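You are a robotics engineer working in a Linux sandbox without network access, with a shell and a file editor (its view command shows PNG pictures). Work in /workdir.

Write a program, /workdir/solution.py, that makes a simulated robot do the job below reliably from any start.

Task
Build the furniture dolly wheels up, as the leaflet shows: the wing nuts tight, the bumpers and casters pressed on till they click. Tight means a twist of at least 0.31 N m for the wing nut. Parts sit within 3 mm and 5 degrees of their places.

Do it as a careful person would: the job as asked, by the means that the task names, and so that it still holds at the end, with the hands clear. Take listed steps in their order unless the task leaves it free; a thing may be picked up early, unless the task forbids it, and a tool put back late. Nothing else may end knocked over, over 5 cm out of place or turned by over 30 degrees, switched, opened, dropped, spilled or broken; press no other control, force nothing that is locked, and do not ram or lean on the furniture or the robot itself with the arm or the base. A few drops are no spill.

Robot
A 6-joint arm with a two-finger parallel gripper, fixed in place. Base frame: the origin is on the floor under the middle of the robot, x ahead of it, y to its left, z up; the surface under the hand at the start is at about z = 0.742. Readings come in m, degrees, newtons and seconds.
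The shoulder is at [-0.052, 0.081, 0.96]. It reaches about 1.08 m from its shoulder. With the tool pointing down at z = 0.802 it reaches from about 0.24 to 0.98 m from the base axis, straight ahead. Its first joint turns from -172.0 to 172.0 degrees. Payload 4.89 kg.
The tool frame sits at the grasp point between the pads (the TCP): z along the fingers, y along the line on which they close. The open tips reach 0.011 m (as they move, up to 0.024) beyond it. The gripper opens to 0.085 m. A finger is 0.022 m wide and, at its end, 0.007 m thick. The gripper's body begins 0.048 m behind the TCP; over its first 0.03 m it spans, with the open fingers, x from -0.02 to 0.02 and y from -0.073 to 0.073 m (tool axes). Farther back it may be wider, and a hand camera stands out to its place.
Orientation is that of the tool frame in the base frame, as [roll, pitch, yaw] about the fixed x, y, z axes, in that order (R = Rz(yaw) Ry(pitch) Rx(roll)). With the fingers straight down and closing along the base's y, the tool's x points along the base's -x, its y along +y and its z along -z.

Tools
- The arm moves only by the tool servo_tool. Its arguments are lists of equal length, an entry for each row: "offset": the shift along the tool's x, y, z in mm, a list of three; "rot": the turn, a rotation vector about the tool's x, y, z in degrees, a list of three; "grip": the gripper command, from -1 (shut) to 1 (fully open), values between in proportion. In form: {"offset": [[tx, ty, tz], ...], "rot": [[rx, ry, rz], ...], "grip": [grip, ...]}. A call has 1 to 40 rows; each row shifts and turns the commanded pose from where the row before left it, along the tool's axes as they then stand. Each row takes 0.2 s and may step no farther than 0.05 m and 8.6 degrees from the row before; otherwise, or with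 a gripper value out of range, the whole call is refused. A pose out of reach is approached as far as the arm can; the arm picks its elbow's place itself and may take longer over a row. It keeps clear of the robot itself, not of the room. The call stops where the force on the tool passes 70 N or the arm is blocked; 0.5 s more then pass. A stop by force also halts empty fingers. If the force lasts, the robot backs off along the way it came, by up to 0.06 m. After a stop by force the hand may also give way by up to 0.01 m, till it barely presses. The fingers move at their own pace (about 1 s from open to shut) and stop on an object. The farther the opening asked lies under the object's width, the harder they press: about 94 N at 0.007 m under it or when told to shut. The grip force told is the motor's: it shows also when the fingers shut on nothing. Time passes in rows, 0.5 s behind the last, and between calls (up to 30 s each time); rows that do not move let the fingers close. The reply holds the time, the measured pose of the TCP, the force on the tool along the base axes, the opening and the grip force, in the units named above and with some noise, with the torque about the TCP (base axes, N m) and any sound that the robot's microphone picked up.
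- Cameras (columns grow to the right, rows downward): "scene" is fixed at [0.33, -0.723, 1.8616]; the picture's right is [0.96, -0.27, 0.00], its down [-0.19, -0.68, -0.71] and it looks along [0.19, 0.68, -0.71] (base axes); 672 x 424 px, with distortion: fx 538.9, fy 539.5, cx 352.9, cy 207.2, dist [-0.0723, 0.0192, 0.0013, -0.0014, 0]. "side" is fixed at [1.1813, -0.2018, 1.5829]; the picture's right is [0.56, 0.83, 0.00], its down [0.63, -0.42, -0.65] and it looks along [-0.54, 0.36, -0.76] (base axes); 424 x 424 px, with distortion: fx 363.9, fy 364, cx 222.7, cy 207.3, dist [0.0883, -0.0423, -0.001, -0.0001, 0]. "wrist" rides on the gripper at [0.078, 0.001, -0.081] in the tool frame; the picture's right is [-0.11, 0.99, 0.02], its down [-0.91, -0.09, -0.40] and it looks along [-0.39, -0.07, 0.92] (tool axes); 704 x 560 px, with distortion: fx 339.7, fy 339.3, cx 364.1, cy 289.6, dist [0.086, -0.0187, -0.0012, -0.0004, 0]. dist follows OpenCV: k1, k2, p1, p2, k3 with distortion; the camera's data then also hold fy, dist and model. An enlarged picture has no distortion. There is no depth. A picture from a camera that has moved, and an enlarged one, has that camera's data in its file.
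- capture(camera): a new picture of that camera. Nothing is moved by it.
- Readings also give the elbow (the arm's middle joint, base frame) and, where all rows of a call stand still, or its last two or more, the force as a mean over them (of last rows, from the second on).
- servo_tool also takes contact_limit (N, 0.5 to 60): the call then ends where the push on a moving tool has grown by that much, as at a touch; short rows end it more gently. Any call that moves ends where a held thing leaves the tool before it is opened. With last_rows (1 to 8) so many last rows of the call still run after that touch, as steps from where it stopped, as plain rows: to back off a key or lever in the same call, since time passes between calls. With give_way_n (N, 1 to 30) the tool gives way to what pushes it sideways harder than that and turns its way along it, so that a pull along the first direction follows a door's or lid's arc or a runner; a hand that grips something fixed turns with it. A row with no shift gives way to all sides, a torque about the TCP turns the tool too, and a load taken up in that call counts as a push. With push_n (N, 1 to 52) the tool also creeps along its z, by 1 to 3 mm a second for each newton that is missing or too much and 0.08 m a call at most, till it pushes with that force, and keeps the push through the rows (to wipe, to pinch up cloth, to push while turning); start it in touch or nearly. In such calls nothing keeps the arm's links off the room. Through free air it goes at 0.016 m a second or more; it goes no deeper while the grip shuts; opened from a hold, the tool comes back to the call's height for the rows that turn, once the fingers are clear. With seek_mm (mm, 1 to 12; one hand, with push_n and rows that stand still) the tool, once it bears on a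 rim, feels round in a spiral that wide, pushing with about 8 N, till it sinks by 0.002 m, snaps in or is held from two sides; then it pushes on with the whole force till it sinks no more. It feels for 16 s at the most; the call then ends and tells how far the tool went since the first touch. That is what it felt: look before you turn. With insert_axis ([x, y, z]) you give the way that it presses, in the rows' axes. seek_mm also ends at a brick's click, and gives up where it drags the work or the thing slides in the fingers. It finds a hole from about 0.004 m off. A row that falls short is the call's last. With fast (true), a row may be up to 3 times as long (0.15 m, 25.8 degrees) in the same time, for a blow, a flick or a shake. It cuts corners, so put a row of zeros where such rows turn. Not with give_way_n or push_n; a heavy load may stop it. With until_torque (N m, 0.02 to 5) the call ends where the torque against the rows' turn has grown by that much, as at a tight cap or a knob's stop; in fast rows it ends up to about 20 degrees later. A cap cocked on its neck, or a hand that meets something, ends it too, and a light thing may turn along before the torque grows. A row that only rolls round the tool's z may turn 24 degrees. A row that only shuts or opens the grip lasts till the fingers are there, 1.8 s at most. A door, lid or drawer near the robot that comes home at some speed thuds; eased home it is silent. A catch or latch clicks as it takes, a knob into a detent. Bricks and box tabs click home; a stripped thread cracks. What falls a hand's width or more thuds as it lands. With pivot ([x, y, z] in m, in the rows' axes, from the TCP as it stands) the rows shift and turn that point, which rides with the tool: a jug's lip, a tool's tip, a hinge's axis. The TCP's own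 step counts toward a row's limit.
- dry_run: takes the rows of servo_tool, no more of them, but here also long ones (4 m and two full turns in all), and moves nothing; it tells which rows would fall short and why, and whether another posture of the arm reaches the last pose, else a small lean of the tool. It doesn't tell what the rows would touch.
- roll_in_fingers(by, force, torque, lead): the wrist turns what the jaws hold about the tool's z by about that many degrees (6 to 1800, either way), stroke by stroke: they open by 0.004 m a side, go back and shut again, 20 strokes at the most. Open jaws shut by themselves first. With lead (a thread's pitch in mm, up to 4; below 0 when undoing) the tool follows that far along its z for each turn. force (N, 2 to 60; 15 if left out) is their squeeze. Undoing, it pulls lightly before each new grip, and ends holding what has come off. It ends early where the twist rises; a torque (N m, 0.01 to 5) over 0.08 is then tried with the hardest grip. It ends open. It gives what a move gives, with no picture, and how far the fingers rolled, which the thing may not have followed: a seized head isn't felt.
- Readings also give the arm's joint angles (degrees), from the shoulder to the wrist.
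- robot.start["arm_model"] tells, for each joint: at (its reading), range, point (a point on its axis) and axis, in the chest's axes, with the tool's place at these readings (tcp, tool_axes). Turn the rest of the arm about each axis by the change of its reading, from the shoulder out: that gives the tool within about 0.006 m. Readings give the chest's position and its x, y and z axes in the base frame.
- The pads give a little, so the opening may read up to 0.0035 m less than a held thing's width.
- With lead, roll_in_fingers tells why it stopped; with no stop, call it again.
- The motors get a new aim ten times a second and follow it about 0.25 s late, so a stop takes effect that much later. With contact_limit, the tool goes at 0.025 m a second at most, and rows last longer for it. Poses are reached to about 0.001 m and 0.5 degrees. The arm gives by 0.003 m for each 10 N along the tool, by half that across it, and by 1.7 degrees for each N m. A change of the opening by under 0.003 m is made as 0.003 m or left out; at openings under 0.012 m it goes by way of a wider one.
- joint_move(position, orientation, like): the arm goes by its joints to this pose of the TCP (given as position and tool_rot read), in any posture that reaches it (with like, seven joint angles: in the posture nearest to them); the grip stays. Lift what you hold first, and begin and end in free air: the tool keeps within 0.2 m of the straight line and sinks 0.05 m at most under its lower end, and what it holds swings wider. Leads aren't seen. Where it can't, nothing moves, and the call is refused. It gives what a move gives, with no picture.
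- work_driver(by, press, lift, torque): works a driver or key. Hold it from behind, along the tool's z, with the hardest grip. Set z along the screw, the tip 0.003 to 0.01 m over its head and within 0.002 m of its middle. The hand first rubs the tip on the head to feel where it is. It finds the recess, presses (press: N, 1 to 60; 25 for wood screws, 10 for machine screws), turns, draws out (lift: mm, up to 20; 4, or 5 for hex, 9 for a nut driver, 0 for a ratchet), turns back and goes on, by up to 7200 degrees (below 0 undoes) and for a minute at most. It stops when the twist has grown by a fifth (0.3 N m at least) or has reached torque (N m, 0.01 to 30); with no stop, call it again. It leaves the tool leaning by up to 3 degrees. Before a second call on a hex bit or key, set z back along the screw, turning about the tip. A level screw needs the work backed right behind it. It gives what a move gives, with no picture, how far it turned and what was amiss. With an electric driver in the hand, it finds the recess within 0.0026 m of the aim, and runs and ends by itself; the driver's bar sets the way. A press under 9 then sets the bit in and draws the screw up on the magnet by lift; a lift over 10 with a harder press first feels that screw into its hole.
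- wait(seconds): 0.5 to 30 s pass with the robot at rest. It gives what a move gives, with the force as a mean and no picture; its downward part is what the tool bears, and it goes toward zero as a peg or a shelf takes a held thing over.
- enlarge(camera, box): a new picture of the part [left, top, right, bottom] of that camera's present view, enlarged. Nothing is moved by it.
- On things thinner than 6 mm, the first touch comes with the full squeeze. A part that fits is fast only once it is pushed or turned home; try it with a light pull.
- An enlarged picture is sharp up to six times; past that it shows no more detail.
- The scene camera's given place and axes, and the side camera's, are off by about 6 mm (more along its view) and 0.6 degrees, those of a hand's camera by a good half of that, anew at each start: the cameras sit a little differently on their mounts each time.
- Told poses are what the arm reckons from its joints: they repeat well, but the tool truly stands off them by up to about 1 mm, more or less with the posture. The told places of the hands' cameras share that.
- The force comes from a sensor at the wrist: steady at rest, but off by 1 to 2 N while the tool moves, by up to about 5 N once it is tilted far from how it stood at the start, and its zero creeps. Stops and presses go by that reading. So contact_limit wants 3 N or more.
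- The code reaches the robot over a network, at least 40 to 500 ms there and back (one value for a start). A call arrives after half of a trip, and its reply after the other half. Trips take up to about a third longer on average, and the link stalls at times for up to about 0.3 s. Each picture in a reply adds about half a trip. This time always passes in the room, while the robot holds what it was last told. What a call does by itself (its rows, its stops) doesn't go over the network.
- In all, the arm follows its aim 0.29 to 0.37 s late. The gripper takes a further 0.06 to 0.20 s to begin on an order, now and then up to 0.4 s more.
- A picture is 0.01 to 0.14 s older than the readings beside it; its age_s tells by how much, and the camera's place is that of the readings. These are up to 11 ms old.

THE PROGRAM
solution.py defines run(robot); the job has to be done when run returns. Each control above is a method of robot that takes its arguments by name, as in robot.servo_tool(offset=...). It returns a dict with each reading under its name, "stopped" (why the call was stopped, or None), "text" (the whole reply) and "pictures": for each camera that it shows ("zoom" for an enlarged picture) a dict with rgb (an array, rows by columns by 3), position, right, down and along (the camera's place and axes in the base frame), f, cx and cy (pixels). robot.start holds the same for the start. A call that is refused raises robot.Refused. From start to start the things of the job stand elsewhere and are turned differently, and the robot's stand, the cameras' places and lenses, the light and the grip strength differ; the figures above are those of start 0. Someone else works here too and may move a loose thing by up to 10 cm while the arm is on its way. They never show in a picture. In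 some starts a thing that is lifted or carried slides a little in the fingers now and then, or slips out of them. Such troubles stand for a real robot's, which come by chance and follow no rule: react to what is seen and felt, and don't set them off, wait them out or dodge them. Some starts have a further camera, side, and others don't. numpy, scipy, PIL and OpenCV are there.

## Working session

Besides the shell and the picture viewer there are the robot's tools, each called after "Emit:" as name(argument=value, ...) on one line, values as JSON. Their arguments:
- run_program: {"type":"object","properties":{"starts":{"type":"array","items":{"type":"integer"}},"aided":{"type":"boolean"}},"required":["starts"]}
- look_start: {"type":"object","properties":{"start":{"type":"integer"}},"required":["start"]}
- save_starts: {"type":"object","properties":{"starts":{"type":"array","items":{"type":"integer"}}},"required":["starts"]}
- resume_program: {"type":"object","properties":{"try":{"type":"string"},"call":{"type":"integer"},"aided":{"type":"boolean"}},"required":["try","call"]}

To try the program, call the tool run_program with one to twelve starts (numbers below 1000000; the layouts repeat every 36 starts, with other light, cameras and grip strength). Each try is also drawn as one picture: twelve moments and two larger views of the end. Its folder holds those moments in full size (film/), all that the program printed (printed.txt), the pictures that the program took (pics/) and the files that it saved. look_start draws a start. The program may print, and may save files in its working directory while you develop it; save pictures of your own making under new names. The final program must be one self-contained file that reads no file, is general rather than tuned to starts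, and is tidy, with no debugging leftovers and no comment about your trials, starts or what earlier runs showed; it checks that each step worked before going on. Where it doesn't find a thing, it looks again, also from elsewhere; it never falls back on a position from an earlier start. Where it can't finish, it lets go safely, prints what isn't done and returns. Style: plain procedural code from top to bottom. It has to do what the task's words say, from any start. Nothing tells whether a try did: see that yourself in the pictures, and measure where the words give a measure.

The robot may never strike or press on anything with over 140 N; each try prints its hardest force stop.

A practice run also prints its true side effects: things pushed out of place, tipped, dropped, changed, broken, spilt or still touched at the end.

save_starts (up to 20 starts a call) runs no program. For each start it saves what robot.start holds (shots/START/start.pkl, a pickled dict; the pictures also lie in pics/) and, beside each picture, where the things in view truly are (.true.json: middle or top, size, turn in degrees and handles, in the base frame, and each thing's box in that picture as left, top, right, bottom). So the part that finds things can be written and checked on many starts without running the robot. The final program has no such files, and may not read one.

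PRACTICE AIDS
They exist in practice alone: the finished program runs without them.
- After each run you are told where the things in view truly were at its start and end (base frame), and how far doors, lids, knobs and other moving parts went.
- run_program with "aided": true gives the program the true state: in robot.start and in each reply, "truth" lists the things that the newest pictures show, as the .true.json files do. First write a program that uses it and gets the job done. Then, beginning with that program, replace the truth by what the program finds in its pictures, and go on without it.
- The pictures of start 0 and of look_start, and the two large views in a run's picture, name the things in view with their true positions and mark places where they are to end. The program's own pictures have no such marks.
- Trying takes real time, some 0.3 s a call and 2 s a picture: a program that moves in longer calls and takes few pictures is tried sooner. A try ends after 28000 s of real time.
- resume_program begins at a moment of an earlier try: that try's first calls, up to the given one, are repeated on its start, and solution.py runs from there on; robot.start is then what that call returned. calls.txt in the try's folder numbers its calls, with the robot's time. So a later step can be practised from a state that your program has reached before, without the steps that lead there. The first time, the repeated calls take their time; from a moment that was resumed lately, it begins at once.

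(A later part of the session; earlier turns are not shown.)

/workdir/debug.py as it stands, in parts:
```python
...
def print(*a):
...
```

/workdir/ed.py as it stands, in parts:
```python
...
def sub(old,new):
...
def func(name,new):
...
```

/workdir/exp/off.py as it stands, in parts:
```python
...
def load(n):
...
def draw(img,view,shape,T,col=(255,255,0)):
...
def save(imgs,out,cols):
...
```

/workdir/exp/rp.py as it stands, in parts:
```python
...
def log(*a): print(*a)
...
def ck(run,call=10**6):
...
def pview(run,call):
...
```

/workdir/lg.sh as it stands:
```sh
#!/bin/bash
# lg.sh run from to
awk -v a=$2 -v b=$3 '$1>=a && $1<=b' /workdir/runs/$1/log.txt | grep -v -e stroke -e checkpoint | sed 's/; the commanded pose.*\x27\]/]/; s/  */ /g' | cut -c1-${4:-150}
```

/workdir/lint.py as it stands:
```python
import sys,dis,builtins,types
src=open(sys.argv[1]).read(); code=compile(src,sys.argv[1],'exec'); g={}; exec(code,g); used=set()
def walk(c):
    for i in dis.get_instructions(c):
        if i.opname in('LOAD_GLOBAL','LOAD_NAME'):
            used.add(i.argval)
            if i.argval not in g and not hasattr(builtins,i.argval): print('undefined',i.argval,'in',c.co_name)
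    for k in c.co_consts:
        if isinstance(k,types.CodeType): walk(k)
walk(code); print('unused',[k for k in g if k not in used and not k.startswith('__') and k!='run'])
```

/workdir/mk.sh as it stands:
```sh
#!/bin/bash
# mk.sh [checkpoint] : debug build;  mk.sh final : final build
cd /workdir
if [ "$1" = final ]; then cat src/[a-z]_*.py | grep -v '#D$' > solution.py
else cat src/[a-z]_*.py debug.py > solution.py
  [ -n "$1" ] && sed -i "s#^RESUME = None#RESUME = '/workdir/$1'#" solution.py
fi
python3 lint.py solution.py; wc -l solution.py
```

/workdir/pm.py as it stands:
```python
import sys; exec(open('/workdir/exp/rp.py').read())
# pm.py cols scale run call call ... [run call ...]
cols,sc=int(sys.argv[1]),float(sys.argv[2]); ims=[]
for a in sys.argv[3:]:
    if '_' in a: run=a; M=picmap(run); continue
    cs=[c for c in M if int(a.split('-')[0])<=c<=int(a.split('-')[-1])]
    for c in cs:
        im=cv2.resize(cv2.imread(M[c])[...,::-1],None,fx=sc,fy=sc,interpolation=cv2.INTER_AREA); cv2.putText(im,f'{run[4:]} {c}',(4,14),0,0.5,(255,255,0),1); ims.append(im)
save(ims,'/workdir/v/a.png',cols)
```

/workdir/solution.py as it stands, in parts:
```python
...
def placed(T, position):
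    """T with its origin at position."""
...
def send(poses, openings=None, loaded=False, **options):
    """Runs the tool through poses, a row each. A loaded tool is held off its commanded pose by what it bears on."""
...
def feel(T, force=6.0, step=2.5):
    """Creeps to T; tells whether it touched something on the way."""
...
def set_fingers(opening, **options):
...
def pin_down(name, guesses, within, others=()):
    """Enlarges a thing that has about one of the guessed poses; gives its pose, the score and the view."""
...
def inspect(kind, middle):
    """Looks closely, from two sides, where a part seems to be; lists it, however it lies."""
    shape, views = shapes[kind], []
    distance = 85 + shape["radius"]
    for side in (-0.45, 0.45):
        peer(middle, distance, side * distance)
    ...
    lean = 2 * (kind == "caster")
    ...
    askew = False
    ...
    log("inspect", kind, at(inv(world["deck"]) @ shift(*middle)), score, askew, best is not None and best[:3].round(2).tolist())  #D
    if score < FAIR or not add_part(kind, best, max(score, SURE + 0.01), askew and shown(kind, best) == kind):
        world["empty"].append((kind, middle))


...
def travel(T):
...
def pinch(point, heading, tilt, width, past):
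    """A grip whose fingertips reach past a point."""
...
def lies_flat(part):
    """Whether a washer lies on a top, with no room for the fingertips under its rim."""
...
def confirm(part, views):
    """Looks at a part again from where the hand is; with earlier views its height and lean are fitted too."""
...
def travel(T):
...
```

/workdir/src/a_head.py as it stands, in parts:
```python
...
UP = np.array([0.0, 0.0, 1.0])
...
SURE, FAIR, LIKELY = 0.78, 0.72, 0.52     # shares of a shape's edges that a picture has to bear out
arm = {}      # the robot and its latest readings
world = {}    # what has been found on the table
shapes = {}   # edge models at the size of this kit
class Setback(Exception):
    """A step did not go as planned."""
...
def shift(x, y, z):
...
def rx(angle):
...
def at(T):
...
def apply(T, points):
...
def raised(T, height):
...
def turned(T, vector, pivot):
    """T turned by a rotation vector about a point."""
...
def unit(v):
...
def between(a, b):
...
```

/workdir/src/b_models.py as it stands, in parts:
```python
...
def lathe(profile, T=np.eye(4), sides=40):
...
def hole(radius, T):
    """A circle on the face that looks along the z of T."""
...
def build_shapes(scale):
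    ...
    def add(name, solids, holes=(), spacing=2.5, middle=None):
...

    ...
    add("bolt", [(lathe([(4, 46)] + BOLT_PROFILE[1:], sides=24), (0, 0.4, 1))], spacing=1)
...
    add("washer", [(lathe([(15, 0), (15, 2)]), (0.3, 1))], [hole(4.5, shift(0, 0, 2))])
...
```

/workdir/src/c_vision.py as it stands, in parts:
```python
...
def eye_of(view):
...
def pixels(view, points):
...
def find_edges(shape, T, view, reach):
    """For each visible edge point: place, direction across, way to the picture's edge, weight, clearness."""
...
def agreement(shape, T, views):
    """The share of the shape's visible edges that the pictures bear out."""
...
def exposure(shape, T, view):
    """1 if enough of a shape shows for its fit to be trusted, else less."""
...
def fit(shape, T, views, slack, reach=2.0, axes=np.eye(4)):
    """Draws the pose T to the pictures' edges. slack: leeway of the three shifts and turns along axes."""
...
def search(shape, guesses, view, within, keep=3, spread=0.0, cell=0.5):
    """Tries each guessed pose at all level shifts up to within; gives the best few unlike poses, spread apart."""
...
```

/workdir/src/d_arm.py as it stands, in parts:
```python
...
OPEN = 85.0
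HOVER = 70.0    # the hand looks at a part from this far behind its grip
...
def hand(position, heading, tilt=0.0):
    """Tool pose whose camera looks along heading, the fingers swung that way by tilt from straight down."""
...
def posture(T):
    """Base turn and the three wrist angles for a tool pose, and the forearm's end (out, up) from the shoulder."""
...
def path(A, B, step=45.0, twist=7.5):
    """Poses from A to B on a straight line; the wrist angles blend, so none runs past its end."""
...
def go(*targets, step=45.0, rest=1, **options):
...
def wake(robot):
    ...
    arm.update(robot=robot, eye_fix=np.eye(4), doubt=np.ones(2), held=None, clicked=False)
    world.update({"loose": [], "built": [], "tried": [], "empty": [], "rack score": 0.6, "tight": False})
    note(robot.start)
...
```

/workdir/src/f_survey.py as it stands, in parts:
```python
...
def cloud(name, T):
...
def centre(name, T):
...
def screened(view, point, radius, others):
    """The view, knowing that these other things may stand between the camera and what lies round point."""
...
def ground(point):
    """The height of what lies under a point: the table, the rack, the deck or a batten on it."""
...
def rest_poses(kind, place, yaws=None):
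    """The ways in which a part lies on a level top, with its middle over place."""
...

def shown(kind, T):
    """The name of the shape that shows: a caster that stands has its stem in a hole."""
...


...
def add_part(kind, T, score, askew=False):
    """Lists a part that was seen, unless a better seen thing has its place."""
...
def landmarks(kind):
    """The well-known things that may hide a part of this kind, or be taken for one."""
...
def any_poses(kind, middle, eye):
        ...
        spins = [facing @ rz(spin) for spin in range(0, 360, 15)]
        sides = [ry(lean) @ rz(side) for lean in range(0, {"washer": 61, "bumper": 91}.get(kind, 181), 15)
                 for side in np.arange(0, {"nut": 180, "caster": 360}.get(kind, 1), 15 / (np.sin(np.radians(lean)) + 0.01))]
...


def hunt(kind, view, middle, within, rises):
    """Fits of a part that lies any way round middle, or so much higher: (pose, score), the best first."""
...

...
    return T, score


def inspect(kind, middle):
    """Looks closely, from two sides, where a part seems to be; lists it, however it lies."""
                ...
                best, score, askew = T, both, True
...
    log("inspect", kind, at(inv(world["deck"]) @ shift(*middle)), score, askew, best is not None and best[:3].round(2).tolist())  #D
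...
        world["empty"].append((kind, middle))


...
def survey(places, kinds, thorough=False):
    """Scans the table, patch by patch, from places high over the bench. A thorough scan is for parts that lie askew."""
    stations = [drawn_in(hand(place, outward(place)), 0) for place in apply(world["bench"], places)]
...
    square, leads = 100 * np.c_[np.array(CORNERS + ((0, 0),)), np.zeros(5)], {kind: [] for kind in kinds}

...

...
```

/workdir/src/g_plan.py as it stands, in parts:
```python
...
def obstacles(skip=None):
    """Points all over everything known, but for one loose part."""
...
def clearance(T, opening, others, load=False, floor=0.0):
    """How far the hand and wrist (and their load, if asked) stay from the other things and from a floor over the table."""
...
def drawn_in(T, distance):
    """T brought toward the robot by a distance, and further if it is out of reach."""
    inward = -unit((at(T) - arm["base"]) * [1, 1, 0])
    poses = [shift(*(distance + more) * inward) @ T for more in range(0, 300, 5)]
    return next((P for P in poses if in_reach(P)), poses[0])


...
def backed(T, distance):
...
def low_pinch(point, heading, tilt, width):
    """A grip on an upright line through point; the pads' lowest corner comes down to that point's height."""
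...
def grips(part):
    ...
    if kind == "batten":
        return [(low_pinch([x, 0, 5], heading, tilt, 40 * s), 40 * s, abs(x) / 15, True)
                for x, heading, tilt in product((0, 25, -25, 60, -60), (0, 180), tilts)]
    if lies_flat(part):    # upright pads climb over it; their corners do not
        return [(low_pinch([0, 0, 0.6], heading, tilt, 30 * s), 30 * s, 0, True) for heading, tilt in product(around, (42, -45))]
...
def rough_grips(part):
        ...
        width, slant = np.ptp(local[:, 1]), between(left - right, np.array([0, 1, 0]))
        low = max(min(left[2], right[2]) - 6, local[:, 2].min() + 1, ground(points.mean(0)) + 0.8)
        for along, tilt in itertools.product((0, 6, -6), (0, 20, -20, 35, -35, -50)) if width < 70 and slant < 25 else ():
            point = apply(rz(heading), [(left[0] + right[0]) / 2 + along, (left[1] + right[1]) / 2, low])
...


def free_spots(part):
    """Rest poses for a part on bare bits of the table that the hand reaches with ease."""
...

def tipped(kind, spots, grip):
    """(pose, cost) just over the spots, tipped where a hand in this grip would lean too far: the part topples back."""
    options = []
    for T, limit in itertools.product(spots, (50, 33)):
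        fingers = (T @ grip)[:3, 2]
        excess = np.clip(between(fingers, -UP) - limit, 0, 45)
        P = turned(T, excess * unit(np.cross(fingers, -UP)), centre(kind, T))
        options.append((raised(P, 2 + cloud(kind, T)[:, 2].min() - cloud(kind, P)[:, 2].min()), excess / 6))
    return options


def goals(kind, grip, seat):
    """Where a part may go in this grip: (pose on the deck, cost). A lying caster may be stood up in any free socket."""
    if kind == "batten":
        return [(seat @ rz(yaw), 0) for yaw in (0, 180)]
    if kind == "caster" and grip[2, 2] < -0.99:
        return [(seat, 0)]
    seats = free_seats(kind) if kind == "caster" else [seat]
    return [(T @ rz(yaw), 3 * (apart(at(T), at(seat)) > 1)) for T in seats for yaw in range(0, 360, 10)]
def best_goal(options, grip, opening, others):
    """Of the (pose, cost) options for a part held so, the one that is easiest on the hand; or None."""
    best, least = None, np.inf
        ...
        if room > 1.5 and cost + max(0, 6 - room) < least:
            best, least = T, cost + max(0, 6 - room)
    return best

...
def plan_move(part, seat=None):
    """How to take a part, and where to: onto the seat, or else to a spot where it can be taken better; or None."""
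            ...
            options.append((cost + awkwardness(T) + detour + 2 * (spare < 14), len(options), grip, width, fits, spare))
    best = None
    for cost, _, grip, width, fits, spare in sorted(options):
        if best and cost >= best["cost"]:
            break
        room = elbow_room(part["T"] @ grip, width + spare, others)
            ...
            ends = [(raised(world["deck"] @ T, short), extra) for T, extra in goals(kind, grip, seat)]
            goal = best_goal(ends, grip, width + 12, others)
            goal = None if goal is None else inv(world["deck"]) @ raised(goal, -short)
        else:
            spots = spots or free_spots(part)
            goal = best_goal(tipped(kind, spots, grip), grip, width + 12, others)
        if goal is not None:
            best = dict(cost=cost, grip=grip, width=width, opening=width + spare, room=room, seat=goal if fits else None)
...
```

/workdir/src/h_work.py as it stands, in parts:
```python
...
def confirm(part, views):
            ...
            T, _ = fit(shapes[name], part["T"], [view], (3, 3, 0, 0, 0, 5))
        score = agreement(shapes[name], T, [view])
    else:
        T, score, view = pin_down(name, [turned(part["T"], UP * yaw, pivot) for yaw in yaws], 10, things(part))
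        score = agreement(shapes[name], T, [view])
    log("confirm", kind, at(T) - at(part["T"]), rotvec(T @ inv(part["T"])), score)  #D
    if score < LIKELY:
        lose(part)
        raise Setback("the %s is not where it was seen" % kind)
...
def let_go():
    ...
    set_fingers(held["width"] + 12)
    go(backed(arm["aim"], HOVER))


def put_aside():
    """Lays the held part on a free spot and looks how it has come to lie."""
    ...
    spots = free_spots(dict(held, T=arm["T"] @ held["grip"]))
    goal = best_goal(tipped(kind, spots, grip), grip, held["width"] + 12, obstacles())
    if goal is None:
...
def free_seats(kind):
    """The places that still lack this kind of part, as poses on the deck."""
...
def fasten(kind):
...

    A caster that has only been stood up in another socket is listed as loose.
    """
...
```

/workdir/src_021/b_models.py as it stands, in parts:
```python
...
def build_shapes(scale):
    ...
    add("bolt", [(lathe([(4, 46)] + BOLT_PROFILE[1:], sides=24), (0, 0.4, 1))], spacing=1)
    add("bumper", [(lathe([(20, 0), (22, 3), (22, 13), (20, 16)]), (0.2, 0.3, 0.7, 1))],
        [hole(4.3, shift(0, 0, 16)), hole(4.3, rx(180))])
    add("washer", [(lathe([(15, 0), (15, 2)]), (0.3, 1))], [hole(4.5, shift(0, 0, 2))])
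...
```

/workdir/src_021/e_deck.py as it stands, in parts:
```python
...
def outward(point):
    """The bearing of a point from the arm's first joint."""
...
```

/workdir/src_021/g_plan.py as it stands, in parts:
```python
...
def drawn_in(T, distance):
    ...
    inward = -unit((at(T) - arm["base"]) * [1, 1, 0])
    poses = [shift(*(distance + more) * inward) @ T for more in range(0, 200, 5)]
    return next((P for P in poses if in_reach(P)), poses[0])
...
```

View /workdir/v/a.png

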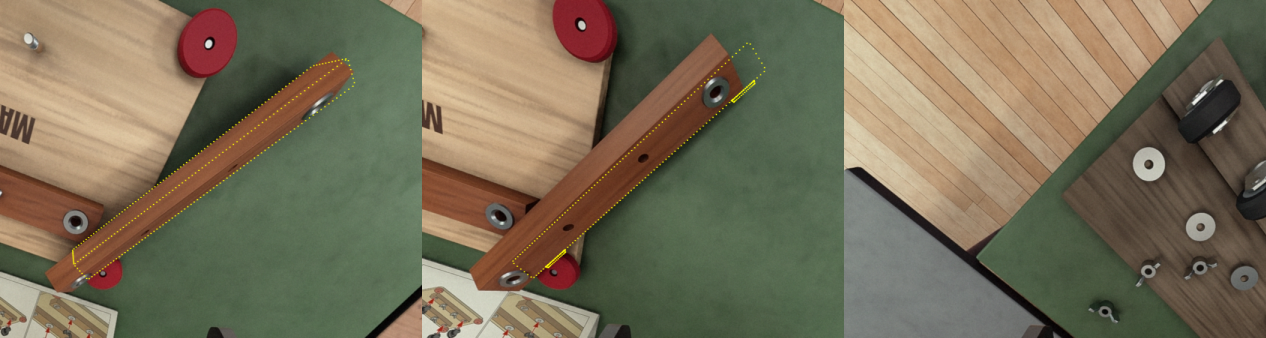

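```bash
cd /workdir && cat > /tmp/e2.py <<'EOF'
import sys; sys.path.insert(0,'/workdir')
from ed import *
sub('''    add("bumper", [(lathe([(20, 0), (22, 3), (22, 13), (20, 16)]), (0.2, 0.3, 0.7, 1))],
        [hole(4.3, shift(0, 0, 16)), hole(4.3, rx(180))])''','''    add("bumper", [(lathe([(20, 0), (22, 3), (22, 13), (20, 16)]), (0.7, 0.4, 0.6, 1))],
        [hole(4.3, shift(0, 0, 16)), hole(5.8, rx(180))])    # its hole is countersunk underneath''')
sub('''def inspect(kind, middle):''','''def polish(shape, T, score, views):
    """Hops from a fit to better ones nearby, as long as there are any."""
    size, before = min(shape["radius"], 40), 0
    hops = [shift(*way * size * axis) for axis in np.eye(3) for way in (0.15, -0.15, 0.35, -0.35, 0.6, -0.6)]
    hops += [turned(np.eye(4), angle * axis, shape["middle"]) for axis in np.eye(3)
             for angle in (4, -4, 20, -20, 45, -45, 90, -90, 180)]
    while before + 0.01 < score < 0.92:
        before, start = score, T
        for P in [start @ hop for hop in hops]:
            for reach in (size / 5, 2.5):
                P, other = fit(shape, P, views, (8, 8, 8, 10, 10, 10), reach)
            T, score = (P, other) if other > score else (T, score)
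    return T, score


def inspect(kind, middle):''')
sub('''    log("inspect", kind,''','''    if askew and score > LIKELY:
        best, score = polish(shape, best, score, views)
        score *= max(exposure(shape, best, each) for each in views)
    log("inspect", kind,''')
sub('''    if score < FAIR or not add_part(''','''    least = FAIR + 0.1 * (kind == "batten")    # long edges abound
    if score < least or not add_part(''')
sub('''    stations = [drawn_in(hand(place, outward(place)), 0) for place in apply(world["bench"], places)]
''','''    stations = [drawn_in(hand(place, outward(place)), 0) for place in apply(world["bench"], places)]
    stations = [T for T in stations if clearance(T, OPEN, obstacles()) > 25]
''')
sub('''for more in range(0, 200, 5)]''','''for more in range(0, 300, 5)]''')
EOF
python3 /tmp/e2.py && cat > exp/t11.py <<'EOF'
exec(open('/workdir/exp/rp.py').read())
ims=[]
def peer(*a): pass
for run,kind,cs,p in (('027_start2','batten',[371,374],(-246.2,-45,19.8)),('027_start2','batten',[416,419],(404.1,-219.2,31.5))):
    ck(run,cs[0]); arm['gap']=85; arm['held']=None
    V=[pview(run,c) for c in cs]; it=iter(V)
    def look(*a): return next(it)
    t=time.time(); n=len(world['loose']); inspect(kind,apply(world['deck'],p)); print(time.time()-t)
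    if len(world['loose'])>n:
        part=world['loose'][-1]
        for v in V:
            im=v['rgb'].copy(); draw(im,v,shapes[kind],part['T']); ims.append(cv2.resize(im,None,fx=.6,fy=.6,interpolation=cv2.INTER_AREA))
        plan=plan_move(part,free_seats(kind)[0]); print(plan and {k:v for k,v in plan.items() if k!='grip'}, plan and posture(part['T']@plan['grip'])[0])
        pickle.dump(part,open('/tmp/part.pkl','wb'))
save(ims,'/workdir/v/a.png',2)
EOF
python3 exp/t11.py
```

```text
inspect batten [-246.2  -45.    19.8] 0.8014496264202694 True [[0.96, 0.12, -0.25, 401.15], [0.25, -0.02, 0.97, 598.1], [0.11, -0.99, -0.05, 747.65]]
29.507526636123657
inspect batten [ 404.1 -219.2   31.5] 0.7372235475502189 True [[0.09, 0.71, 0.69, 703.25], [0.07, -0.7, 0.71, -28.06], [0.99, -0.02, -0.11, 701.65]]
44.822901010513306Traceback (most recent call last):
  File "/workdir/exp/t11.py", line 15, in <module>
    save(ims,'/workdir/v/a.png',2)
    ~~~~^^^^^^^^^^^^^^^^^^^^^^^^^^
  File "<string>", line 30, in save
ValueError: max() iterable argument is empty
```

```bash
cd /workdir && cat > /tmp/e3.py <<'EOF'
import sys; sys.path.insert(0,'/workdir')
from ed import *
func('polish','''
def fit_freely(kind, T, views, reach):
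    """Fits a part, any way up, to several views; a pose that is sunk into the table scores nothing."""
    shape = shapes[kind]
    for span in (reach, 2.0):
        T, score = fit(shape, T, views, (8, 8, 8, 10, 10, 10), span)
    return T, score * (cloud(kind, T)[:, 2].min() > world["level"] - 4) * max(exposure(shape, T, view) for view in views)


def polish(kind, T, score, views):
    """Hops from a fit to better ones nearby, as long as there are any."""
    size, before = min(shapes[kind]["radius"], 40), 0
    hops = [shift(*way * size * axis) for axis in np.eye(3) for way in (0.2, -0.2, 0.5, -0.5)]
    hops += [turned(np.eye(4), angle * axis, shapes[kind]["middle"]) for axis in np.eye(3)
             for angle in (20, -20, 45, -45, 90, -90, 180)]
    while before + 0.01 < score < 0.88:
        before = score
        T, score = max([(T, score)] + [fit_freely(kind, T @ hop, views, size / 5) for hop in hops], key=lambda result: result[1])
    return T, score
''')
func('inspect','''
def inspect(kind, middle):
    """Looks closely, from two sides, where a part seems to be; lists it, however it lies."""
    shape, views = shapes[kind], []
    distance, depth = 85 + shape["radius"], round(15 + shape["radius"] / 4)
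    for side in (-0.45, 0.45):
        peer(middle, distance, side * distance)
        views.append(screened(look(middle, shape["radius"] + 25), middle, shape["radius"] + 20, landmarks(kind)))
    lean = 2 * (kind == "caster")
    level = [fit(shape, T, views, (3, 3, 0, lean, lean, 8)) for view in views
             for T in search(shape, rest_poses(kind, np.r_[middle[:2], ground(middle)]), view, 25)]
    best, score = max(level, key=lambda result: result[1], default=(None, 0))
    askew, free = False, []
    for view, other in (views, views[::-1]) if score < 0.85 else ():
        for T, _ in hunt(kind, view, middle, 25, (-0.4 * depth, 0.6 * depth))[:8]:
            ray = unit(centre(kind, T) - at(eye_of(view)))
            T = max((shift(*way * ray) @ T for way in range(-depth, depth + 1)), key=lambda P: agreement(shape, P, [other]))
            free.append(fit_freely(kind, T, views, 3))
    free.sort(key=lambda result: -result[1])
    for T, both in (polish(kind, *result, views) for result in free[:1] if result[1] > LIKELY):
        if both > score + 0.06:
            best, score, askew = T, both, True
    log("inspect", kind, at(inv(world["deck"]) @ shift(*middle)), score, askew, best is not None and best[:3].round(2).tolist())  #D
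    least = FAIR + 0.1 * (kind == "batten")    # long edges abound
    if score < least or not add_part(kind, best, max(score, SURE + 0.01), askew and shown(kind, best) == kind):
        world["empty"].append((kind, middle))
''')
EOF
python3 /tmp/e3.py && python3 exp/t11.py
```

```text
inspect batten [-246.2  -45.    19.8] 0.984880686799685 True [[0.96, 0.06, 0.27, 394.68], [0.25, -0.56, -0.79, 611.82], [0.11, 0.82, -0.56, 785.19]]
found batten [-235.57    3.81   49.7 ] -0.5553480743882576 0.984880686799685
32.07997488975525
None None
inspect batten [ 404.1 -219.2   31.5] 0.710050504071675 True [[-0.72, 0.67, 0.21, 683.88], [0.7, 0.68, 0.21, 7.94], [-0.0, 0.29, -0.96, 846.49]]
37.132351875305176
```

```bash
cd /workdir && ./lg.sh 027_start2 1301 1386 190 | grep -v -e None -e lead; grep -e " rack" -e "found washer" runs/027_start2/log.txt | head -20 | cut -c1-90
```

```text
1301 2258s no route 40.0 -99.0
1301 2258s ## Trying again: the hand has no free way.
1347 2300s inspect batten [289.7 -45.4 21.7] 0.73 True [[0.71, 0.03, 0.7, 712.85], [0.71, -0.03, -0.71, 206.94], [-0.0, 1.0, -0.04, 740.45]]
1347 2300s found batten [274.9 -64. 5. ] -0.04 0.79
1347 2300s plan washer [ 351. -146. 22.] 32.45 15.93 15.1 [-3. 0. 0. 2.] False
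1350 2334s confirm washer [-0.5 -0.2 0. ] [-0. -0. -0.2] 0.97
1352 2335s confirm washer [ 0. -0. 0.] [-0. -0. -0.1] 1.0
1354 2338s gripped washer 26.4 32.45 0.3 [0.3 0.4 1.4]
1354 2338s ## Trying again: the fingers did not shut on the washer.
1359 2346s found washer [ 350.6 -146. 21.6] 1.0 1.0
1362 2346s plan washer [352. -59. 22.] 32.45 15.83 15.1 [ 2. 0. -0. -3.] False
1365 2370s confirm washer [-0.2 -0.2 0. ] [ 0. -0. 0.1] 0.98
1367 2371s confirm washer [-0.1 0.1 0. ] [ 0. -0. 0.] 0.99
1369 2378s gripped washer 26.8 32.45 0.1 [ 0.7 -0.2 1.3]
1369 2378s ## Trying again: the fingers did not shut on the washer.
1375 2386s found washer [354.3 -61. 21.6] 1.0 1.0
1377 2386s found washer [355.1 111.8 21.6] 1.0 0.99
1378 2386s plan washer [352. 26. 22.] 32.45 10.22 15.1 [ 6. 0. -0. 1.] False
1381 2407s confirm washer [-0.2 -0.3 0. ] [ 0. -0. 0.] 0.99
1383 2409s confirm washer [-0.3 -0. 0. ] [ 0. -0. -0.] 1.0
1385 2412s gripped washer 26.8 32.45 0.0 [0.5 0.2 1.2]
1385 2412s ## Trying again: the fingers did not shut on the washer.
37 51s rack 0.64
42 51s found washer [ 351.1 -146.4   21.6] 1.0 1.0
43 51s found washer [352.5 -59.2  21.6] 1.0 1.0
44 51s found washer [352.4  26.3  21.6] 1.0 0.97
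45 51s found washer [355.1 112.1  21.6] 1.0 0.98
69 64s rack 0.7
77 64s found washer [355.2 111.8  21.6] 1.0 0.99
95 76s rack 0.37
113 86s rack 0.44
132 98s rack 0.35
152 108s rack 0.65
159 108s found washer [352.5  26.3  21.6] 1.0 1.0
1359 2346s found washer [ 350.6 -146.    21.6] 1.0 1.0
1375 2386s found washer [354.3 -61.   21.6] 1.0 1.0
1377 2386s found washer [355.1 111.8  21.6] 1.0 0.99
1391 2420s found washer [354.3  24.8  21.6] 1.0 1.0
1405 2457s found washer [ 349.3 -143.5   21.6] 1.0 1.0
1421 2493s found washer [353.4 -58.6  21.6] 1.0 1.0
1423 2493s found washer [354.8 114.5  21.6] 1.0 1.0
1437 2528s found washer [353.2  27.7  21.6] 1.0 1.0
```

```bash
cd /workdir && for r in runs/027_* runs/021_*; do echo -n "$(basename $r): "; grep -h -E "^[0-9]+ [0-9]+s rack" $r/log.txt | head -6 | awk '{printf "%s ", $4}'; grep -h -m1 checkpoint $r/log.txt; done; python3 - <<'EOF'
exec(open('/workdir/exp/rp.py').read())
run='027_start2'; ck(run,170); arm['gap']=85; arm['held']=None
ims=[]
for c in (35,67):
    v=pview(run,c); im=v['rgb'].copy(); T=world['rack']
    p,ac,way,w,cl=find_edges(shapes['rack'],T,v,2.0)
    for (u,x),a,b in zip(pixels(v,p),way,cl): cv2.circle(im,(int(u),int(x)),1,(0,255,0) if abs(a)<1 and b>.3 else (255,0,0),-1)
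    ims.append(cv2.resize(im,None,fx=.8,fy=.8,interpolation=cv2.INTER_AREA))
save(ims,'/workdir/v/a.png',2)
EOF
```

```text
027_start11: 0.84 0.76 0.27 0.39 0.44 149 152s checkpoint real 204 cpu 35
027_start15: 0.96 0.85 0.3 0.31 0.68 150 129s checkpoint real 187 cpu 35
027_start2: 0.64 0.7 0.37 0.44 0.35 0.65 167 108s checkpoint real 190 cpu 40
027_start3: 0.92 0.86 0.29 0.4 0.66 0.95 267 461s checkpoint real 654 cpu 291
027_start7: 0.91 0.86 0.3 0.47 0.33 0.9 159 116s checkpoint real 180 cpu 35
027_start8: 0.84 0.78 0.28 0.26 0.62 0.84 173 122s checkpoint real 221 cpu 53
021_start1: 0.77 0.92 143 169s checkpoint real 223 cpu 27
021_start12: 0.9 0.87 156 158s checkpoint real 288 cpu 45
021_start14: 0.9 0.78 0.39 0.9 0.8 0.39 254 1022s checkpoint real 2780 cpu 968
021_start15: 0.99 0.88 130 99s checkpoint real 186 cpu 23
021_start16: 0.76 0.68 137 146s checkpoint real 215 cpu 26
021_start17: 0.91 136 80s checkpoint real 170 cpu 22
021_start18: 1.0 0.93 0.34 1.0 0.94 0.34 301 1291s checkpoint real 3228 cpu 1174
021_start3: 0.95 0.86 0.39 254 630s checkpoint real 1564 cpu 494
021_start5: 0.85 123 95s checkpoint real 170 cpu 19
021_start6: 0.91 0.71 0.26 0.89 0.71 0.26 285 1168s checkpoint real 3038 cpu 1064
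021_start8: 0.79 0.77 0.37 0.8 0.77 0.37 258 1049s checkpoint real 2871 cpu 992
021_start9: 0.9 0.85 0.41 155 188s checkpoint real 381 cpu 74
```

View /workdir/v/a.png

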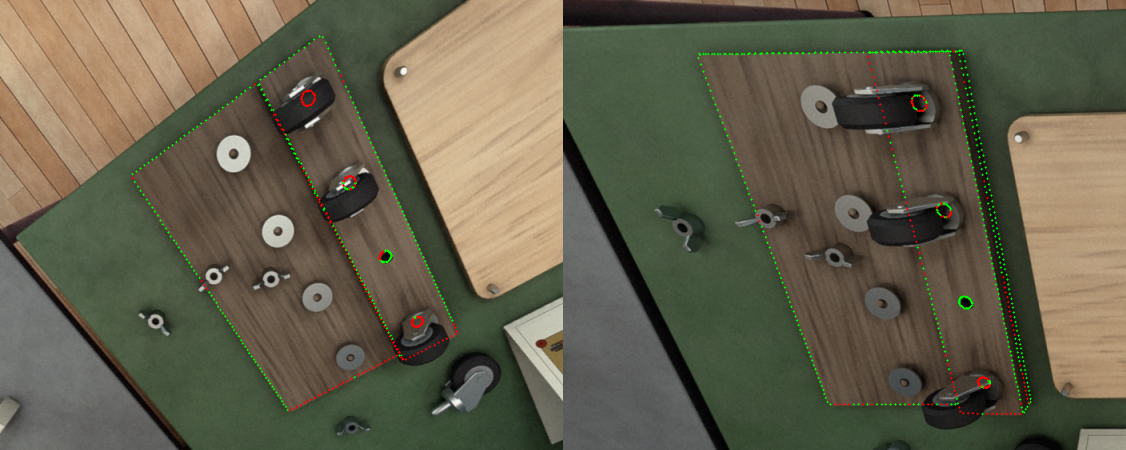

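```bash
cd /workdir && cat > /tmp/e4.py <<'EOF'
import sys; sys.path.insert(0,'/workdir')
from ed import *
sub('"rack score": 0.6,','"rack score": LIKELY,')
sub('''{"washer": 61, "bumper": 91}.get(kind, 181)''','''61 if kind == "washer" else 181''')
sub('''    least = FAIR + 0.1 * (kind == "batten")    # long edges abound
''','''    least = FAIR + {"batten": 0.1, "bumper": -0.1}.get(kind, 0)    # long edges abound; large circles do not
''')
sub('''def shown(kind, T):''','''def upturned(kind, T):
    return T @ turned(np.eye(4), [180, 0, 0], shapes[kind]["middle"])


def shown(kind, T):''')
sub('''        score = agreement(shapes[name], T, [view])
    log("confirm"''','''        score = agreement(shapes[name], T, [view])
    if kind == "bumper":
        over, better = fit(shapes[kind], upturned(kind, T), [view], (3, 3, 0, 0, 0, 0), 1)
        if better > max(score + 0.08, LIKELY):
            part.update(T=over, askew=over[2, 2] < 0.999)
            raise Setback("the bumper lies the other way up")
    log("confirm"''')
func('tipped','''
def tipped(kind, spots, grip):
    """(pose, cost) just over the spots, tipped where a hand in this grip would lean too far.

    A part that is tipped a little topples back; one that is tipped far has at least been turned part of the way.
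    """
    options = []
    for T in spots:
        fingers = (T @ grip)[:3, 2]
        axis = unit(np.cross(fingers, -UP) + 1e-4 * T[:3, 0])
        if kind == "batten":
            axis = T[:3, 0] * np.sign(axis @ T[:3, 0])
        for excess in {max(0, between(fingers, -UP) - limit) for limit in (75, 63, 50, 33)}:
            P = turned(T, excess * axis, centre(kind, T))
            P = raised(P, cloud(kind, T)[:, 2].min() - cloud(kind, P)[:, 2].min())
            options += [(raised(P, 2 + gap), excess / 6 + max(0, excess - 45) / 2 + gap / 2) for gap in (0, 5, 13, 22)]
    return options
''')
sub('''    """Of the (pose, cost) options for a part held so, the one that is easiest on the hand; or None."""''',
    '''    """Of the (pose, cost) options for a part held so, the one that is easiest on the hand (or None), and its cost."""''')
sub('''            best, least = T, cost + max(0, 6 - room)
    return best''','''            best, least = T, cost + max(0, 6 - room)
    return best, least''')
sub('''    best = None
    for cost, _, grip, width, fits, spare in sorted(options):
        if best and cost >= best["cost"]:
            break''','''    best, weighed = None, 0
    for cost, _, grip, width, fits, spare in sorted(options):
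        if best and (cost >= best["cost"] or weighed > 40):
            break''')
sub('''            goal = best_goal(ends, grip, width + 12, others)
''','''            goal, _ = best_goal(ends, grip, width + 12, others)
''')
sub('''            spots = spots or free_spots(part)
            goal = best_goal(tipped(kind, spots, grip), grip, width + 12, others)
        if goal is not None:''','''            spots, weighed = spots or free_spots(part), weighed + 1
            goal, effort = best_goal(tipped(kind, spots, grip), grip, width + 12, others)
            cost += max(0, effort - 12)
        if goal is not None and not (best and cost >= best["cost"]):''')
sub('''    goal = best_goal(tipped(kind, spots, grip), grip, held["width"] + 12, obstacles())''',
    '''    goal, _ = best_goal(tipped(kind, spots, grip), grip, held["width"] + 12, obstacles())''')
sub('''        low = max(min(left[2], right[2]) - 6, local[:, 2].min() + 1, ground(points.mean(0)) + 0.8)
''','''        waist = min(left[2], right[2])
        low = max(np.clip(local[:, 2].min() + 1, waist - 6, waist - 4), ground(points.mean(0)) + 0.8)
''')
sub('''        go(backed(arm["aim"], HOVER))
    raise Setback("the %s does not go home" % kind)''','''        go(backed(arm["aim"], HOVER))
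    if kind == "bumper" and add_part(kind, upturned(kind, T), 1.0, True):    # upside down, it does not click
        return True
    raise Setback("the %s does not go home" % kind)''')
sub('''    A caster that has only been stood up in another socket is listed as loose.''','''    A caster that has only been stood up in another socket is listed as loose, and so is a bumper that has to come off.''')
EOF
python3 /tmp/e4.py && ./mk.sh && cat > exp/t12.py <<'EOF'
exec(open('/workdir/exp/rp.py').read())
def show(part):
    t=time.time(); kind=part['kind']; plan=plan_move(part,free_seats(kind)[0])
    if not plan: print('none',time.time()-t); return
    g=plan['grip']; goal,c=best_goal(tipped(kind,free_spots(part),g),g,plan['width']+12,obstacles(part))
    print(kind,'w %.0f cost %.1f room %.1f'%(plan['width'],plan['cost'],plan['room']),posture(part['T']@g)[0].round(),'->',posture(goal@g)[0].round(),'tip %.0f gap %.0f'%(between(goal[:3,2],UP),cloud(kind,goal)[:,2].min()-world['level']),'%.0f s'%(time.time()-t))
ck('027_start2',371); arm['gap']=85; arm['held']=None
part=pickle.load(open('/tmp/part.pkl','rb')); world['loose'].append(part); show(part)
T=free_spots(part)[0]
for roll in (180,90):
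    P=T@turned(np.eye(4),[roll,0,0],shapes['batten']['middle']); part['T']=raised(P,world['level']-cloud('batten',P)[:,2].min()); show(part)
for run,c in (('027_start8',263),('027_start7',285)):
    ck(run,c); arm['gap']=85; arm['held']=None
    for part in [p for p in world['loose'] if p['kind']=='bumper']:
        T=part['T']; part.update(T=upturned('bumper',T),askew=True); show(part)
        P=T@turned(np.eye(4),[90,0,0],shapes['bumper']['middle']); part['T']=raised(P,world['level']-cloud('bumper',P)[:,2].min()); show(part); part['T']=T
for part in [p for p in world['loose'] if p['kind']=='washer'][:1]:
    plan=plan_move(part); print(plan['cost'])
EOF
python3 exp/t12.py; grep -h "confirm washer" runs/027_start{3,11}/log.txt | awk '{printf "%s:%s ", $1, $NF}'
```

```text
unused []
1899 solution.py
none 0.00693821907043457
batten w 43 cost 100.5 room 15.7 [62.  0.  0. 62.] -> [ 74.  55. -38. -67.] tip 117 gap 15 27 s
batten w 28 cost 25.8 room 21.1 [62.  0.  0. 62.] -> [ 72.  42. -31. -60.] tip 40 gap 2 1 s
bumper w 44 cost 70.4 room 7.9 [51. 34. -8. 11.] -> [ 68. -31. -58. -55.] tip 82 gap 2 28 s
bumper w 44 cost 19.3 room 13.3 [ 41.  35.  32. 143.] -> [52. 44. -1.  1.] tip 0 gap 2 0 s
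bumper w 45 cost 68.9 room 7.9 [12. 35.  5. -7.] -> [ 62. -46. -49. -36.] tip 82 gap 2 19 s
bumper w 45 cost 23.9 room 6.1 [  4.  16.  31. -61.] -> [ 52. -29. -17.  -4.] tip 24 gap 7 1 s
bumper w 15 cost 28.1 room 14.0 [ 75.   0.   0. -70.] -> [ 63. -48.  18. -74.] tip 40 gap 7 4 s
bumper w 41 cost 26.1 room 7.9 [53. -2. 50. 87.] -> [67. 33. -4.  6.] tip 27 gap 2 0 s
12.001008733028845
513:0.99 515:1.0 540:1.0 542:1.0 564:1.0 566:0.99 588:0.99 590:0.99 609:0.99 611:1.0 630:0.99 632:1.0 411:0.99 413:1.0 436:0.98 438:1.0 460:1.0 462:1.0 481:1.0 483:1.0 502:1.0 504:1.0 
```

```bash
cd /workdir && cat > /tmp/e5.py <<'EOF'
import sys; sys.path.insert(0,'/workdir')
from ed import *
sub('''        return [(low_pinch([x, 0, 5], heading, tilt, 40 * s), 40 * s, abs(x) / 15, True)
                for x, heading, tilt in product((0, 25, -25, 60, -60), (0, 180), tilts)]
''','''        sides = ((0, 40 * s), (90, 24 * s), (180, 40 * s), (-90, 24 * s))
        return [(turned(low_pinch([x, 0, 5], heading, tilt, width), [roll, 0, 0], 12 * s * UP), width, abs(x) / 15, roll == 0)
                for (roll, width), x, heading, tilt in product(sides, (0, 25, -25, 60, -60), (0, 180), tilts)]
''')
EOF
python3 /tmp/e5.py && sed -i 's/^for roll in (180,90):/sys.exit()\nfor roll in (180,90):/' exp/t12.py && python3 exp/t12.py; python3 pm.py 6 0.25 027_start3 515 542 566 590 611 632 027_start11 413 438 462 483 504 026_start14 582
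```

```text
batten w 26 cost 27.5 room 7.2 [39. 21. 28. 27.] -> [ 72.  42. -31. -60.] tip 40 gap 2 3 s
```

View /workdir/v/a.png

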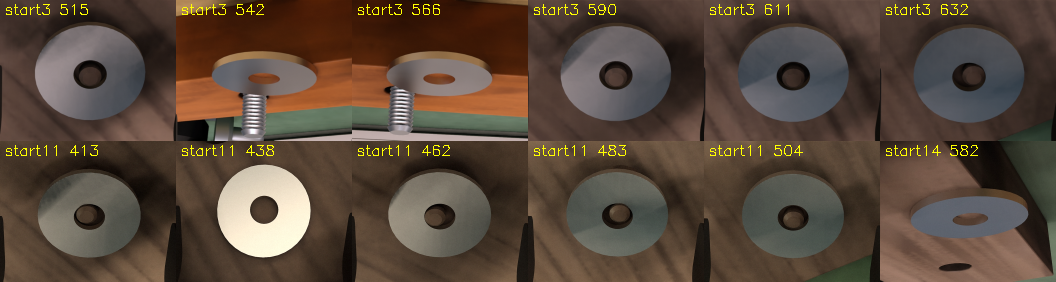

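```bash
cd /workdir && ls runs/027_start8/ck2* runs/027_start2/ck3* runs/027_start15/ck2* | tr '\n' ' '; ./mk.sh runs/027_start8/ck263.pkl && echo 'DROPS.update(batten=2, washer=2, nut=2, caster=2); LIMIT = 24' >> solution.py
```

```text
runs/027_start15/ck201.pkl runs/027_start15/ck2027.pkl runs/027_start15/ck212.pkl runs/027_start2/ck324.pkl runs/027_start2/ck346.pkl runs/027_start2/ck357.pkl runs/027_start2/ck362.pkl runs/027_start8/ck2005.pkl runs/027_start8/ck2076.pkl runs/027_start8/ck231.pkl runs/027_start8/ck263.pkl unused []
1900 solution.py
```

Emit:
resume_program(try="027_start8", call=263)

```text
start 8: the program ran to its end; ended at 1305 s after 678 calls; force stops 0; side effects: none; picture: runs/028_start8/film.png
truly, at the start (base frame, m): caster batten middle [0.534, 0.538, 0.754], turned 26.0 degrees; caster batten middle [0.663, 0.74, 0.754], turned -147.0 degrees; washer middle [0.733, -0.018, 0.762], turned 123.0 degrees; washer middle [0.802, 0.024, 0.762], turned 123.0 degrees; washer middle [0.871, 0.065, 0.762], turned 137.0 degrees; washer middle [0.941, 0.108, 0.762], turned -39.0 degrees; corner bumper middle [0.454, 0.583, 0.749], turned -41.0 degrees; wing nut middle [0.628, 0.079, 0.752], turned 82.0 degrees; caster middle [1.022, 0.212, 0.757], turned 67.0 degrees; corner bumper middle [0.416, 0.786, 0.749], turned 60.0 degrees; wing nut middle [0.894, -0.02, 0.76], turned 46.0 degrees; caster middle [0.764, 0.087, 0.779], turned -59.0 degrees; corner bumper middle [0.359, 0.627, 0.749], turned 2.0 degrees; wing nut middle [0.665, -0.04, 0.752], turned -67.0 degrees; caster middle [0.817, 0.424, 0.757], turned 17.0 degrees; corner bumper middle [0.605, 0.833, 0.749], turned 131.0 degrees
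truly, at the end (base frame, m): caster batten middle [0.729, 0.37, 0.772], turned -60.0 degrees; caster batten middle [0.62, 0.307, 0.772], turned 120.0 degrees; washer middle [0.703, 0.411, 0.784], turned 162.0 degrees; washer middle [0.595, 0.348, 0.784], turned 178.0 degrees; washer middle [0.752, 0.328, 0.784], turned 162.0 degrees; washer middle [0.644, 0.265, 0.784], turned -28.0 degrees; corner bumper middle [0.86, 0.242, 0.767], turned -81.0 degrees; wing nut middle [0.703, 0.412, 0.796], turned 41.0 degrees; caster middle [1.022, 0.212, 0.757], turned 67.0 degrees; corner bumper middle [0.667, 0.129, 0.767], turned -1.0 degrees; wing nut middle [0.894, -0.02, 0.76], turned 46.0 degrees; caster middle [0.764, 0.087, 0.779], turned -59.0 degrees; corner bumper middle [0.487, 0.435, 0.767], turned 115.0 degrees; wing nut middle [0.628, 0.229, 0.779], turned -8.0 degrees; caster middle [0.817, 0.424, 0.757], turned 17.0 degrees; corner bumper middle [0.681, 0.548, 0.767], turned 144.0 degrees
266 the bumper lies the other way up.
381 forced drop batten.
386 the batten is not on its place.
401 forced drop batten.
406 the batten is not on its place.
486 forced drop washer.
491 the washer is not on its place.
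514 the washer is not where it was seen.
531 the fingers did not shut on the washer.
570 the washer slipped out of the fingers.
588 the washer slipped out of the fingers.
628 forced drop washer.
633 the washer is not on its place.
649 the fingers did not shut on the washer.
667 the washer slipped out of the fingers.
683 the fingers did not shut on the washer.
700 the fingers did not shut on the washer.
716 the fingers did not shut on the washer.
732 the fingers did not shut on the washer.
748 the fingers did not shut on the washer.
766 the washer slipped out of the fingers.
784 the washer slipped out of the fingers.
821 the fingers did not shut on the washer.
939 forced drop nut.
939 Giving up: debug limit.
941 Not done: 3 x nut, 4 x caster.
```

```bash
cd /workdir && ./lg.sh 028_start8 263 370 130 | grep -e plan -e aside -e found -e inspect; ./lg.sh 028_start8 491 850 120 | grep -e plan -e gripped -e '##' -e "!" -e "check grip"
```

```text
263 273s plan bumper [126. 200. 0.] 44.42 9.43 1.2 [13. 12. 0. -2.] [ 31. 11. 5. -24.]
267 279s plan bumper [-461. 192. -0.] 44.42 9.16 2.4 [50. 24. -3. 6.] [ 29. 22. 10. -24.]
298 318s plan bumper [126. 200. 16.] 44.53 7.91 68.94 [12. 35. 4. -6.] False
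308 350s aside [-338.3 -60. 23.6] [-0.9 0.3 0.1] [ 61.7 -45.8 -49.4 -36.2]
321 373s inspect bumper [-327.6 -58.9 19.6] 0.91 True [[0.08, 0.86, 0.5, 452.18], [0.05, 0.5, -0.86, 597.97], [-1.0, 0.1, -0.0, 76
321 373s found bumper [-335.9 -59.2 22.1] -0.0 0.91
321 373s plan bumper [-336. -59. 22.] 44.42 9.75 19.19 [29. 4. 46. 88.] False
331 392s aside [-330.2 -60. 2. ] [0. 0. 1.] [47.4 43.6 -5.2 5.3]
339 406s found bumper [-330.7 -60. -0. ] 1.0 1.0
339 406s plan bumper [-331. -60. -0.] 44.42 9.59 0.0 [46. 0. 0. 1.] [33. 0. 0. -3.]
491 600s ## Trying again: the washer is not on its place.
509 626s plan washer [-4. -7. 18.] 30.28 5.67 4.72 [ 14. 41. 10. -12.] [21. 42. -0. 1.]
514 632s ## Trying again: the washer is not where it was seen.
521 641s plan washer [-4. -7. 18.] 30.28 5.18 5.79 [ 11. -42. 18. 19.] [ 22. -45. -2. -2.]
530 654s ! ['stopped in row 1: the held thing left the tool] [676.3 334.8 783. ] [-0.6 0.2 10.8]
531 656s gripped washer 25.5 30.28 0.4 [ 1.5 -0.3 0.1]
531 656s ## Trying again: the fingers did not shut on the washer.
538 665s plan washer [-10. -14. 18.] 30.28 2.17 11.95 [ 26. -37. -22. 154.] [21. 42. -0. 1.]
548 682s gripped washer 27.9 30.28 20.8 [-0.3 1.8 0.4]
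558 700s plan washer [-270. -32. -0.] 30.28 5.45 5.03 [39. 42. 4. -5.] [19. 42. 4. -5.]
568 713s gripped washer 28.5 30.28 18.2 [-0.1 0.8 0.2]
570 714s ! ['stopped in row 3: the held thing left the tool] [503.5 549.4 787.1] [-0.1 -1.1 1.3]
570 714s ## Trying again: the washer slipped out of the fingers.
576 723s plan washer [-275. -33. -0.] 30.28 5.45 5.03 [44. 41. -9. 10.] [21. 42. -0. 1.]
586 737s gripped washer 28.5 30.28 16.6 [-0. 1. 0.1]
588 738s ! ['stopped in row 3: the held thing left the tool] [500.8 554.6 787.6] [-0.5 -0.7 1. ]
588 738s ## Trying again: the washer slipped out of the fingers.
594 747s plan washer [-271. -38. -0.] 30.28 5.45 5.08 [ 34. 39. 17. -20.] [21. 42. -0. 1.]
604 760s gripped washer 27.9 30.28 19.3 [ 0.1 -0.2 0.1]
608 765s check grip [0. 0. 0.] [ 0. -0. -0.] 0.99 27.9 0
618 776s plan washer [335. 32. 20.] 30.28 12.68 0.0 [-5. 0. -0. -6.] [15. 0. 0. 5.]
625 786s gripped washer 30.0 30.28 43.8 [ 0. 0.2 -0.6]
628 791s ## Trying again: forced drop washer.
633 795s ## Trying again: the washer is not on its place.
639 800s plan washer [ 47. 101. 18.] 30.34 6.6 15.32 [ 16. 0. 0. -14.] False
649 813s gripped washer 24.9 30.34 1.0 [ 0.9 -0. 1.8]
649 813s ## Trying again: the fingers did not shut on the washer.
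655 822s plan washer [ 47. 101. 18.] 30.34 6.33 17.32 [ 15. 19. 5. -15.] False
665 835s gripped washer 27.9 30.34 14.2 [-0.1 -0.4 -0.1]
667 836s ! ['stopped in row 3: the held thing left the tool] [783.8 349.1 805.6] [ 0.8 -0.8 0.6]
667 836s ## Trying again: the washer slipped out of the fingers.
673 844s plan washer [ 47. 103. 18.] 30.34 6.6 17.58 [ 16. 0. 0. 166.] False
683 862s gripped washer 24.3 30.34 1.1 [1.1 0.1 2. ]
683 862s ## Trying again: the fingers did not shut on the washer.
690 875s plan washer [ 48. 102. 18.] 30.34 6.49 19.56 [ 14. 19. 5. 165.] False
699 892s ! ['stopped in row 1: the held thing left the tool] [783.9 348.1 784.7] [-2.7 -1.4 10.9]
700 893s gripped washer 24.3 30.34 0.0 [-0.7 -0.1 2. ]
700 893s ## Trying again: the fingers did not shut on the washer.
706 906s plan washer [ 47. 103. 18.] 30.3 4.66 20.2 [ 16. 0. 0. -34.] False
716 920s gripped washer 25.2 30.3 1.8 [0.2 0.8 1.9]
716 920s ## Trying again: the fingers did not shut on the washer.
722 930s plan washer [ 46. 102. 18.] 30.37 3.68 21.59 [16. 0. 0. 6.] False
732 944s gripped washer 24.0 30.37 1.7 [0.1 0.8 1.9]
732 944s ## Trying again: the fingers did not shut on the washer.
738 953s plan washer [ 45. 103. 18.] 30.3 4.63 21.93 [ 17. 0. 0. 147.] False
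747 970s ! ['stopped in row 1: the held thing left the tool] [789.5 355.6 782.5] [-2.5 -1.1 10.9]
748 971s gripped washer 24.0 30.3 0.4 [ 0.4 -0.1 2. ]
748 971s ## Trying again: the fingers did not shut on the washer.
754 983s plan washer [ 46. 104. 18.] 30.3 5.27 21.3 [ 13. 16. 12. -35.] False
764 1003s gripped washer 27.9 30.3 21.1 [ 0.7 -0.5 0.2]
766 1004s ! ['stopped in row 3: the held thing left the tool] [790. 354.7 806.6] [-0.7 -1.3 0.7]
766 1004s ## Trying again: the washer slipped out of the fingers.
772 1012s plan washer [ 48. 104. 18.] 30.37 5.67 20.6 [17. 20. -2. 6.] False
782 1027s gripped washer 28.5 30.37 19.3 [ 0.5 -0.9 0.1]
784 1028s ! ['stopped in row 3: the held thing left the tool] [793.8 350.8 806.3] [-0.8 -0.5 0.5]
784 1028s ## Trying again: the washer slipped out of the fingers.
791 1037s plan washer [ 48. 104. 18.] 30.3 5.3 22.88 [ 13. 16. 12. 144.] False
801 1057s gripped washer 27.9 30.3 15.6 [-0.4 -0.7 0.1]
811 1074s plan washer [-270. -1. -0.] 30.28 5.45 5.03 [38. 42. 5. -5.] [15. 42. 0. -0.]
821 1092s gripped washer 24.9 30.28 0.1 [-0.7 -0.1 0.2]
821 1092s ## Trying again: the fingers did not shut on the washer.
827 1102s plan washer [-273. 7. -0.] 30.28 5.45 5.03 [43. 41. -9. 10.] [17. 42. -4. 5.]
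837 1116s gripped washer 27.9 30.28 23.9 [0.2 0.3 0. ]
841 1121s check grip [ 0. -0. 0.] [ 0. -0.1 -0. ] 1.0 27.9 0
```

```bash
cd /workdir && ./mk.sh runs/028_start8/ck558.pkl && cat > exp/w1.py <<'EOF'

def build():
    part = [p for p in world["loose"] if lies_flat(p)][0]
    width = 30 * world["scale"]; home = at(part["T"]).copy()
    def GG(tilt, P=None):
        p = at(part["T"]) if P is None else P
        return low_pinch(p, outward(home), tilt, width) if tilt else pinch(p, outward(home), 0, width, 0)
    travel(backed(GG(0), HOVER))
    for rep in range(REPS):
      for tilt, down, steps in TRIALS:
        try:
            set_fingers(width + 7)
            go(backed(GG(0), HOVER))
            T, sc, _ = pin_down("washer", [part["T"]], 40); part["T"] = T
            confirm(part, [])
            G = GG(tilt)
            go(raised(G, 40), raised(G, 6))
            feel(raised(G, -5), 4, 1.5)
            send([raised(arm["aim"], -down)] * 3, loaded=True)
            for st in steps: set_fingers(width + st, loaded=True)
            a = arm["gap"] - width, arm["squeeze"], arm["force"][2]
            go(raised(G, 22), rest=4, loaded=True, step=15)
            go(raised(GG(tilt, home), 60), raised(GG(tilt, home), 10), rest=3, loaded=True)
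            b = arm["gap"] - width, arm["squeeze"]
            T = arm["T"] @ inv(G) @ part["T"]
            view = look(cloud("washer", T), 8)
            sc = fit(shapes["washer"], T, [view], (2, 2, 1, 3, 3, 0), 3)[1]
            log("TRIAL", tilt, down, steps, *a, "|", *b, sc)
            go(raised(GG(tilt, home), 1.5), rest=1, loaded=True)
            set_fingers(width + 7, loaded=True)
            go(raised(GG(tilt, home), 50))
            if sc > 0.7: part["T"] = placed(part["T"], home)
        except Setback as e:
            log("setback", e)
EOF
cat exp/w1.py >> solution.py; cat >> solution.py <<'EOF'
REPS = 4
TRIALS = [(42, 4, (0, -4.5)), (42, 4, (1, -3.2)), (42, 4, (2, -2.2)), (42, 10, (0, -4.5)), (42, 10, (1, -3.2)), (42, 1.5, (1, -3.2)),
          (20, 4, (1, -3.2)), (20, 4, (2, -2.2)), (8, 4, (1, -3.2)), (8, 4, (2, -2.2)), (0, 3, (2, -2.2)), (-45, 4, (1, -3.2))]
EOF
```

```text
unused []
1900 solution.py
```

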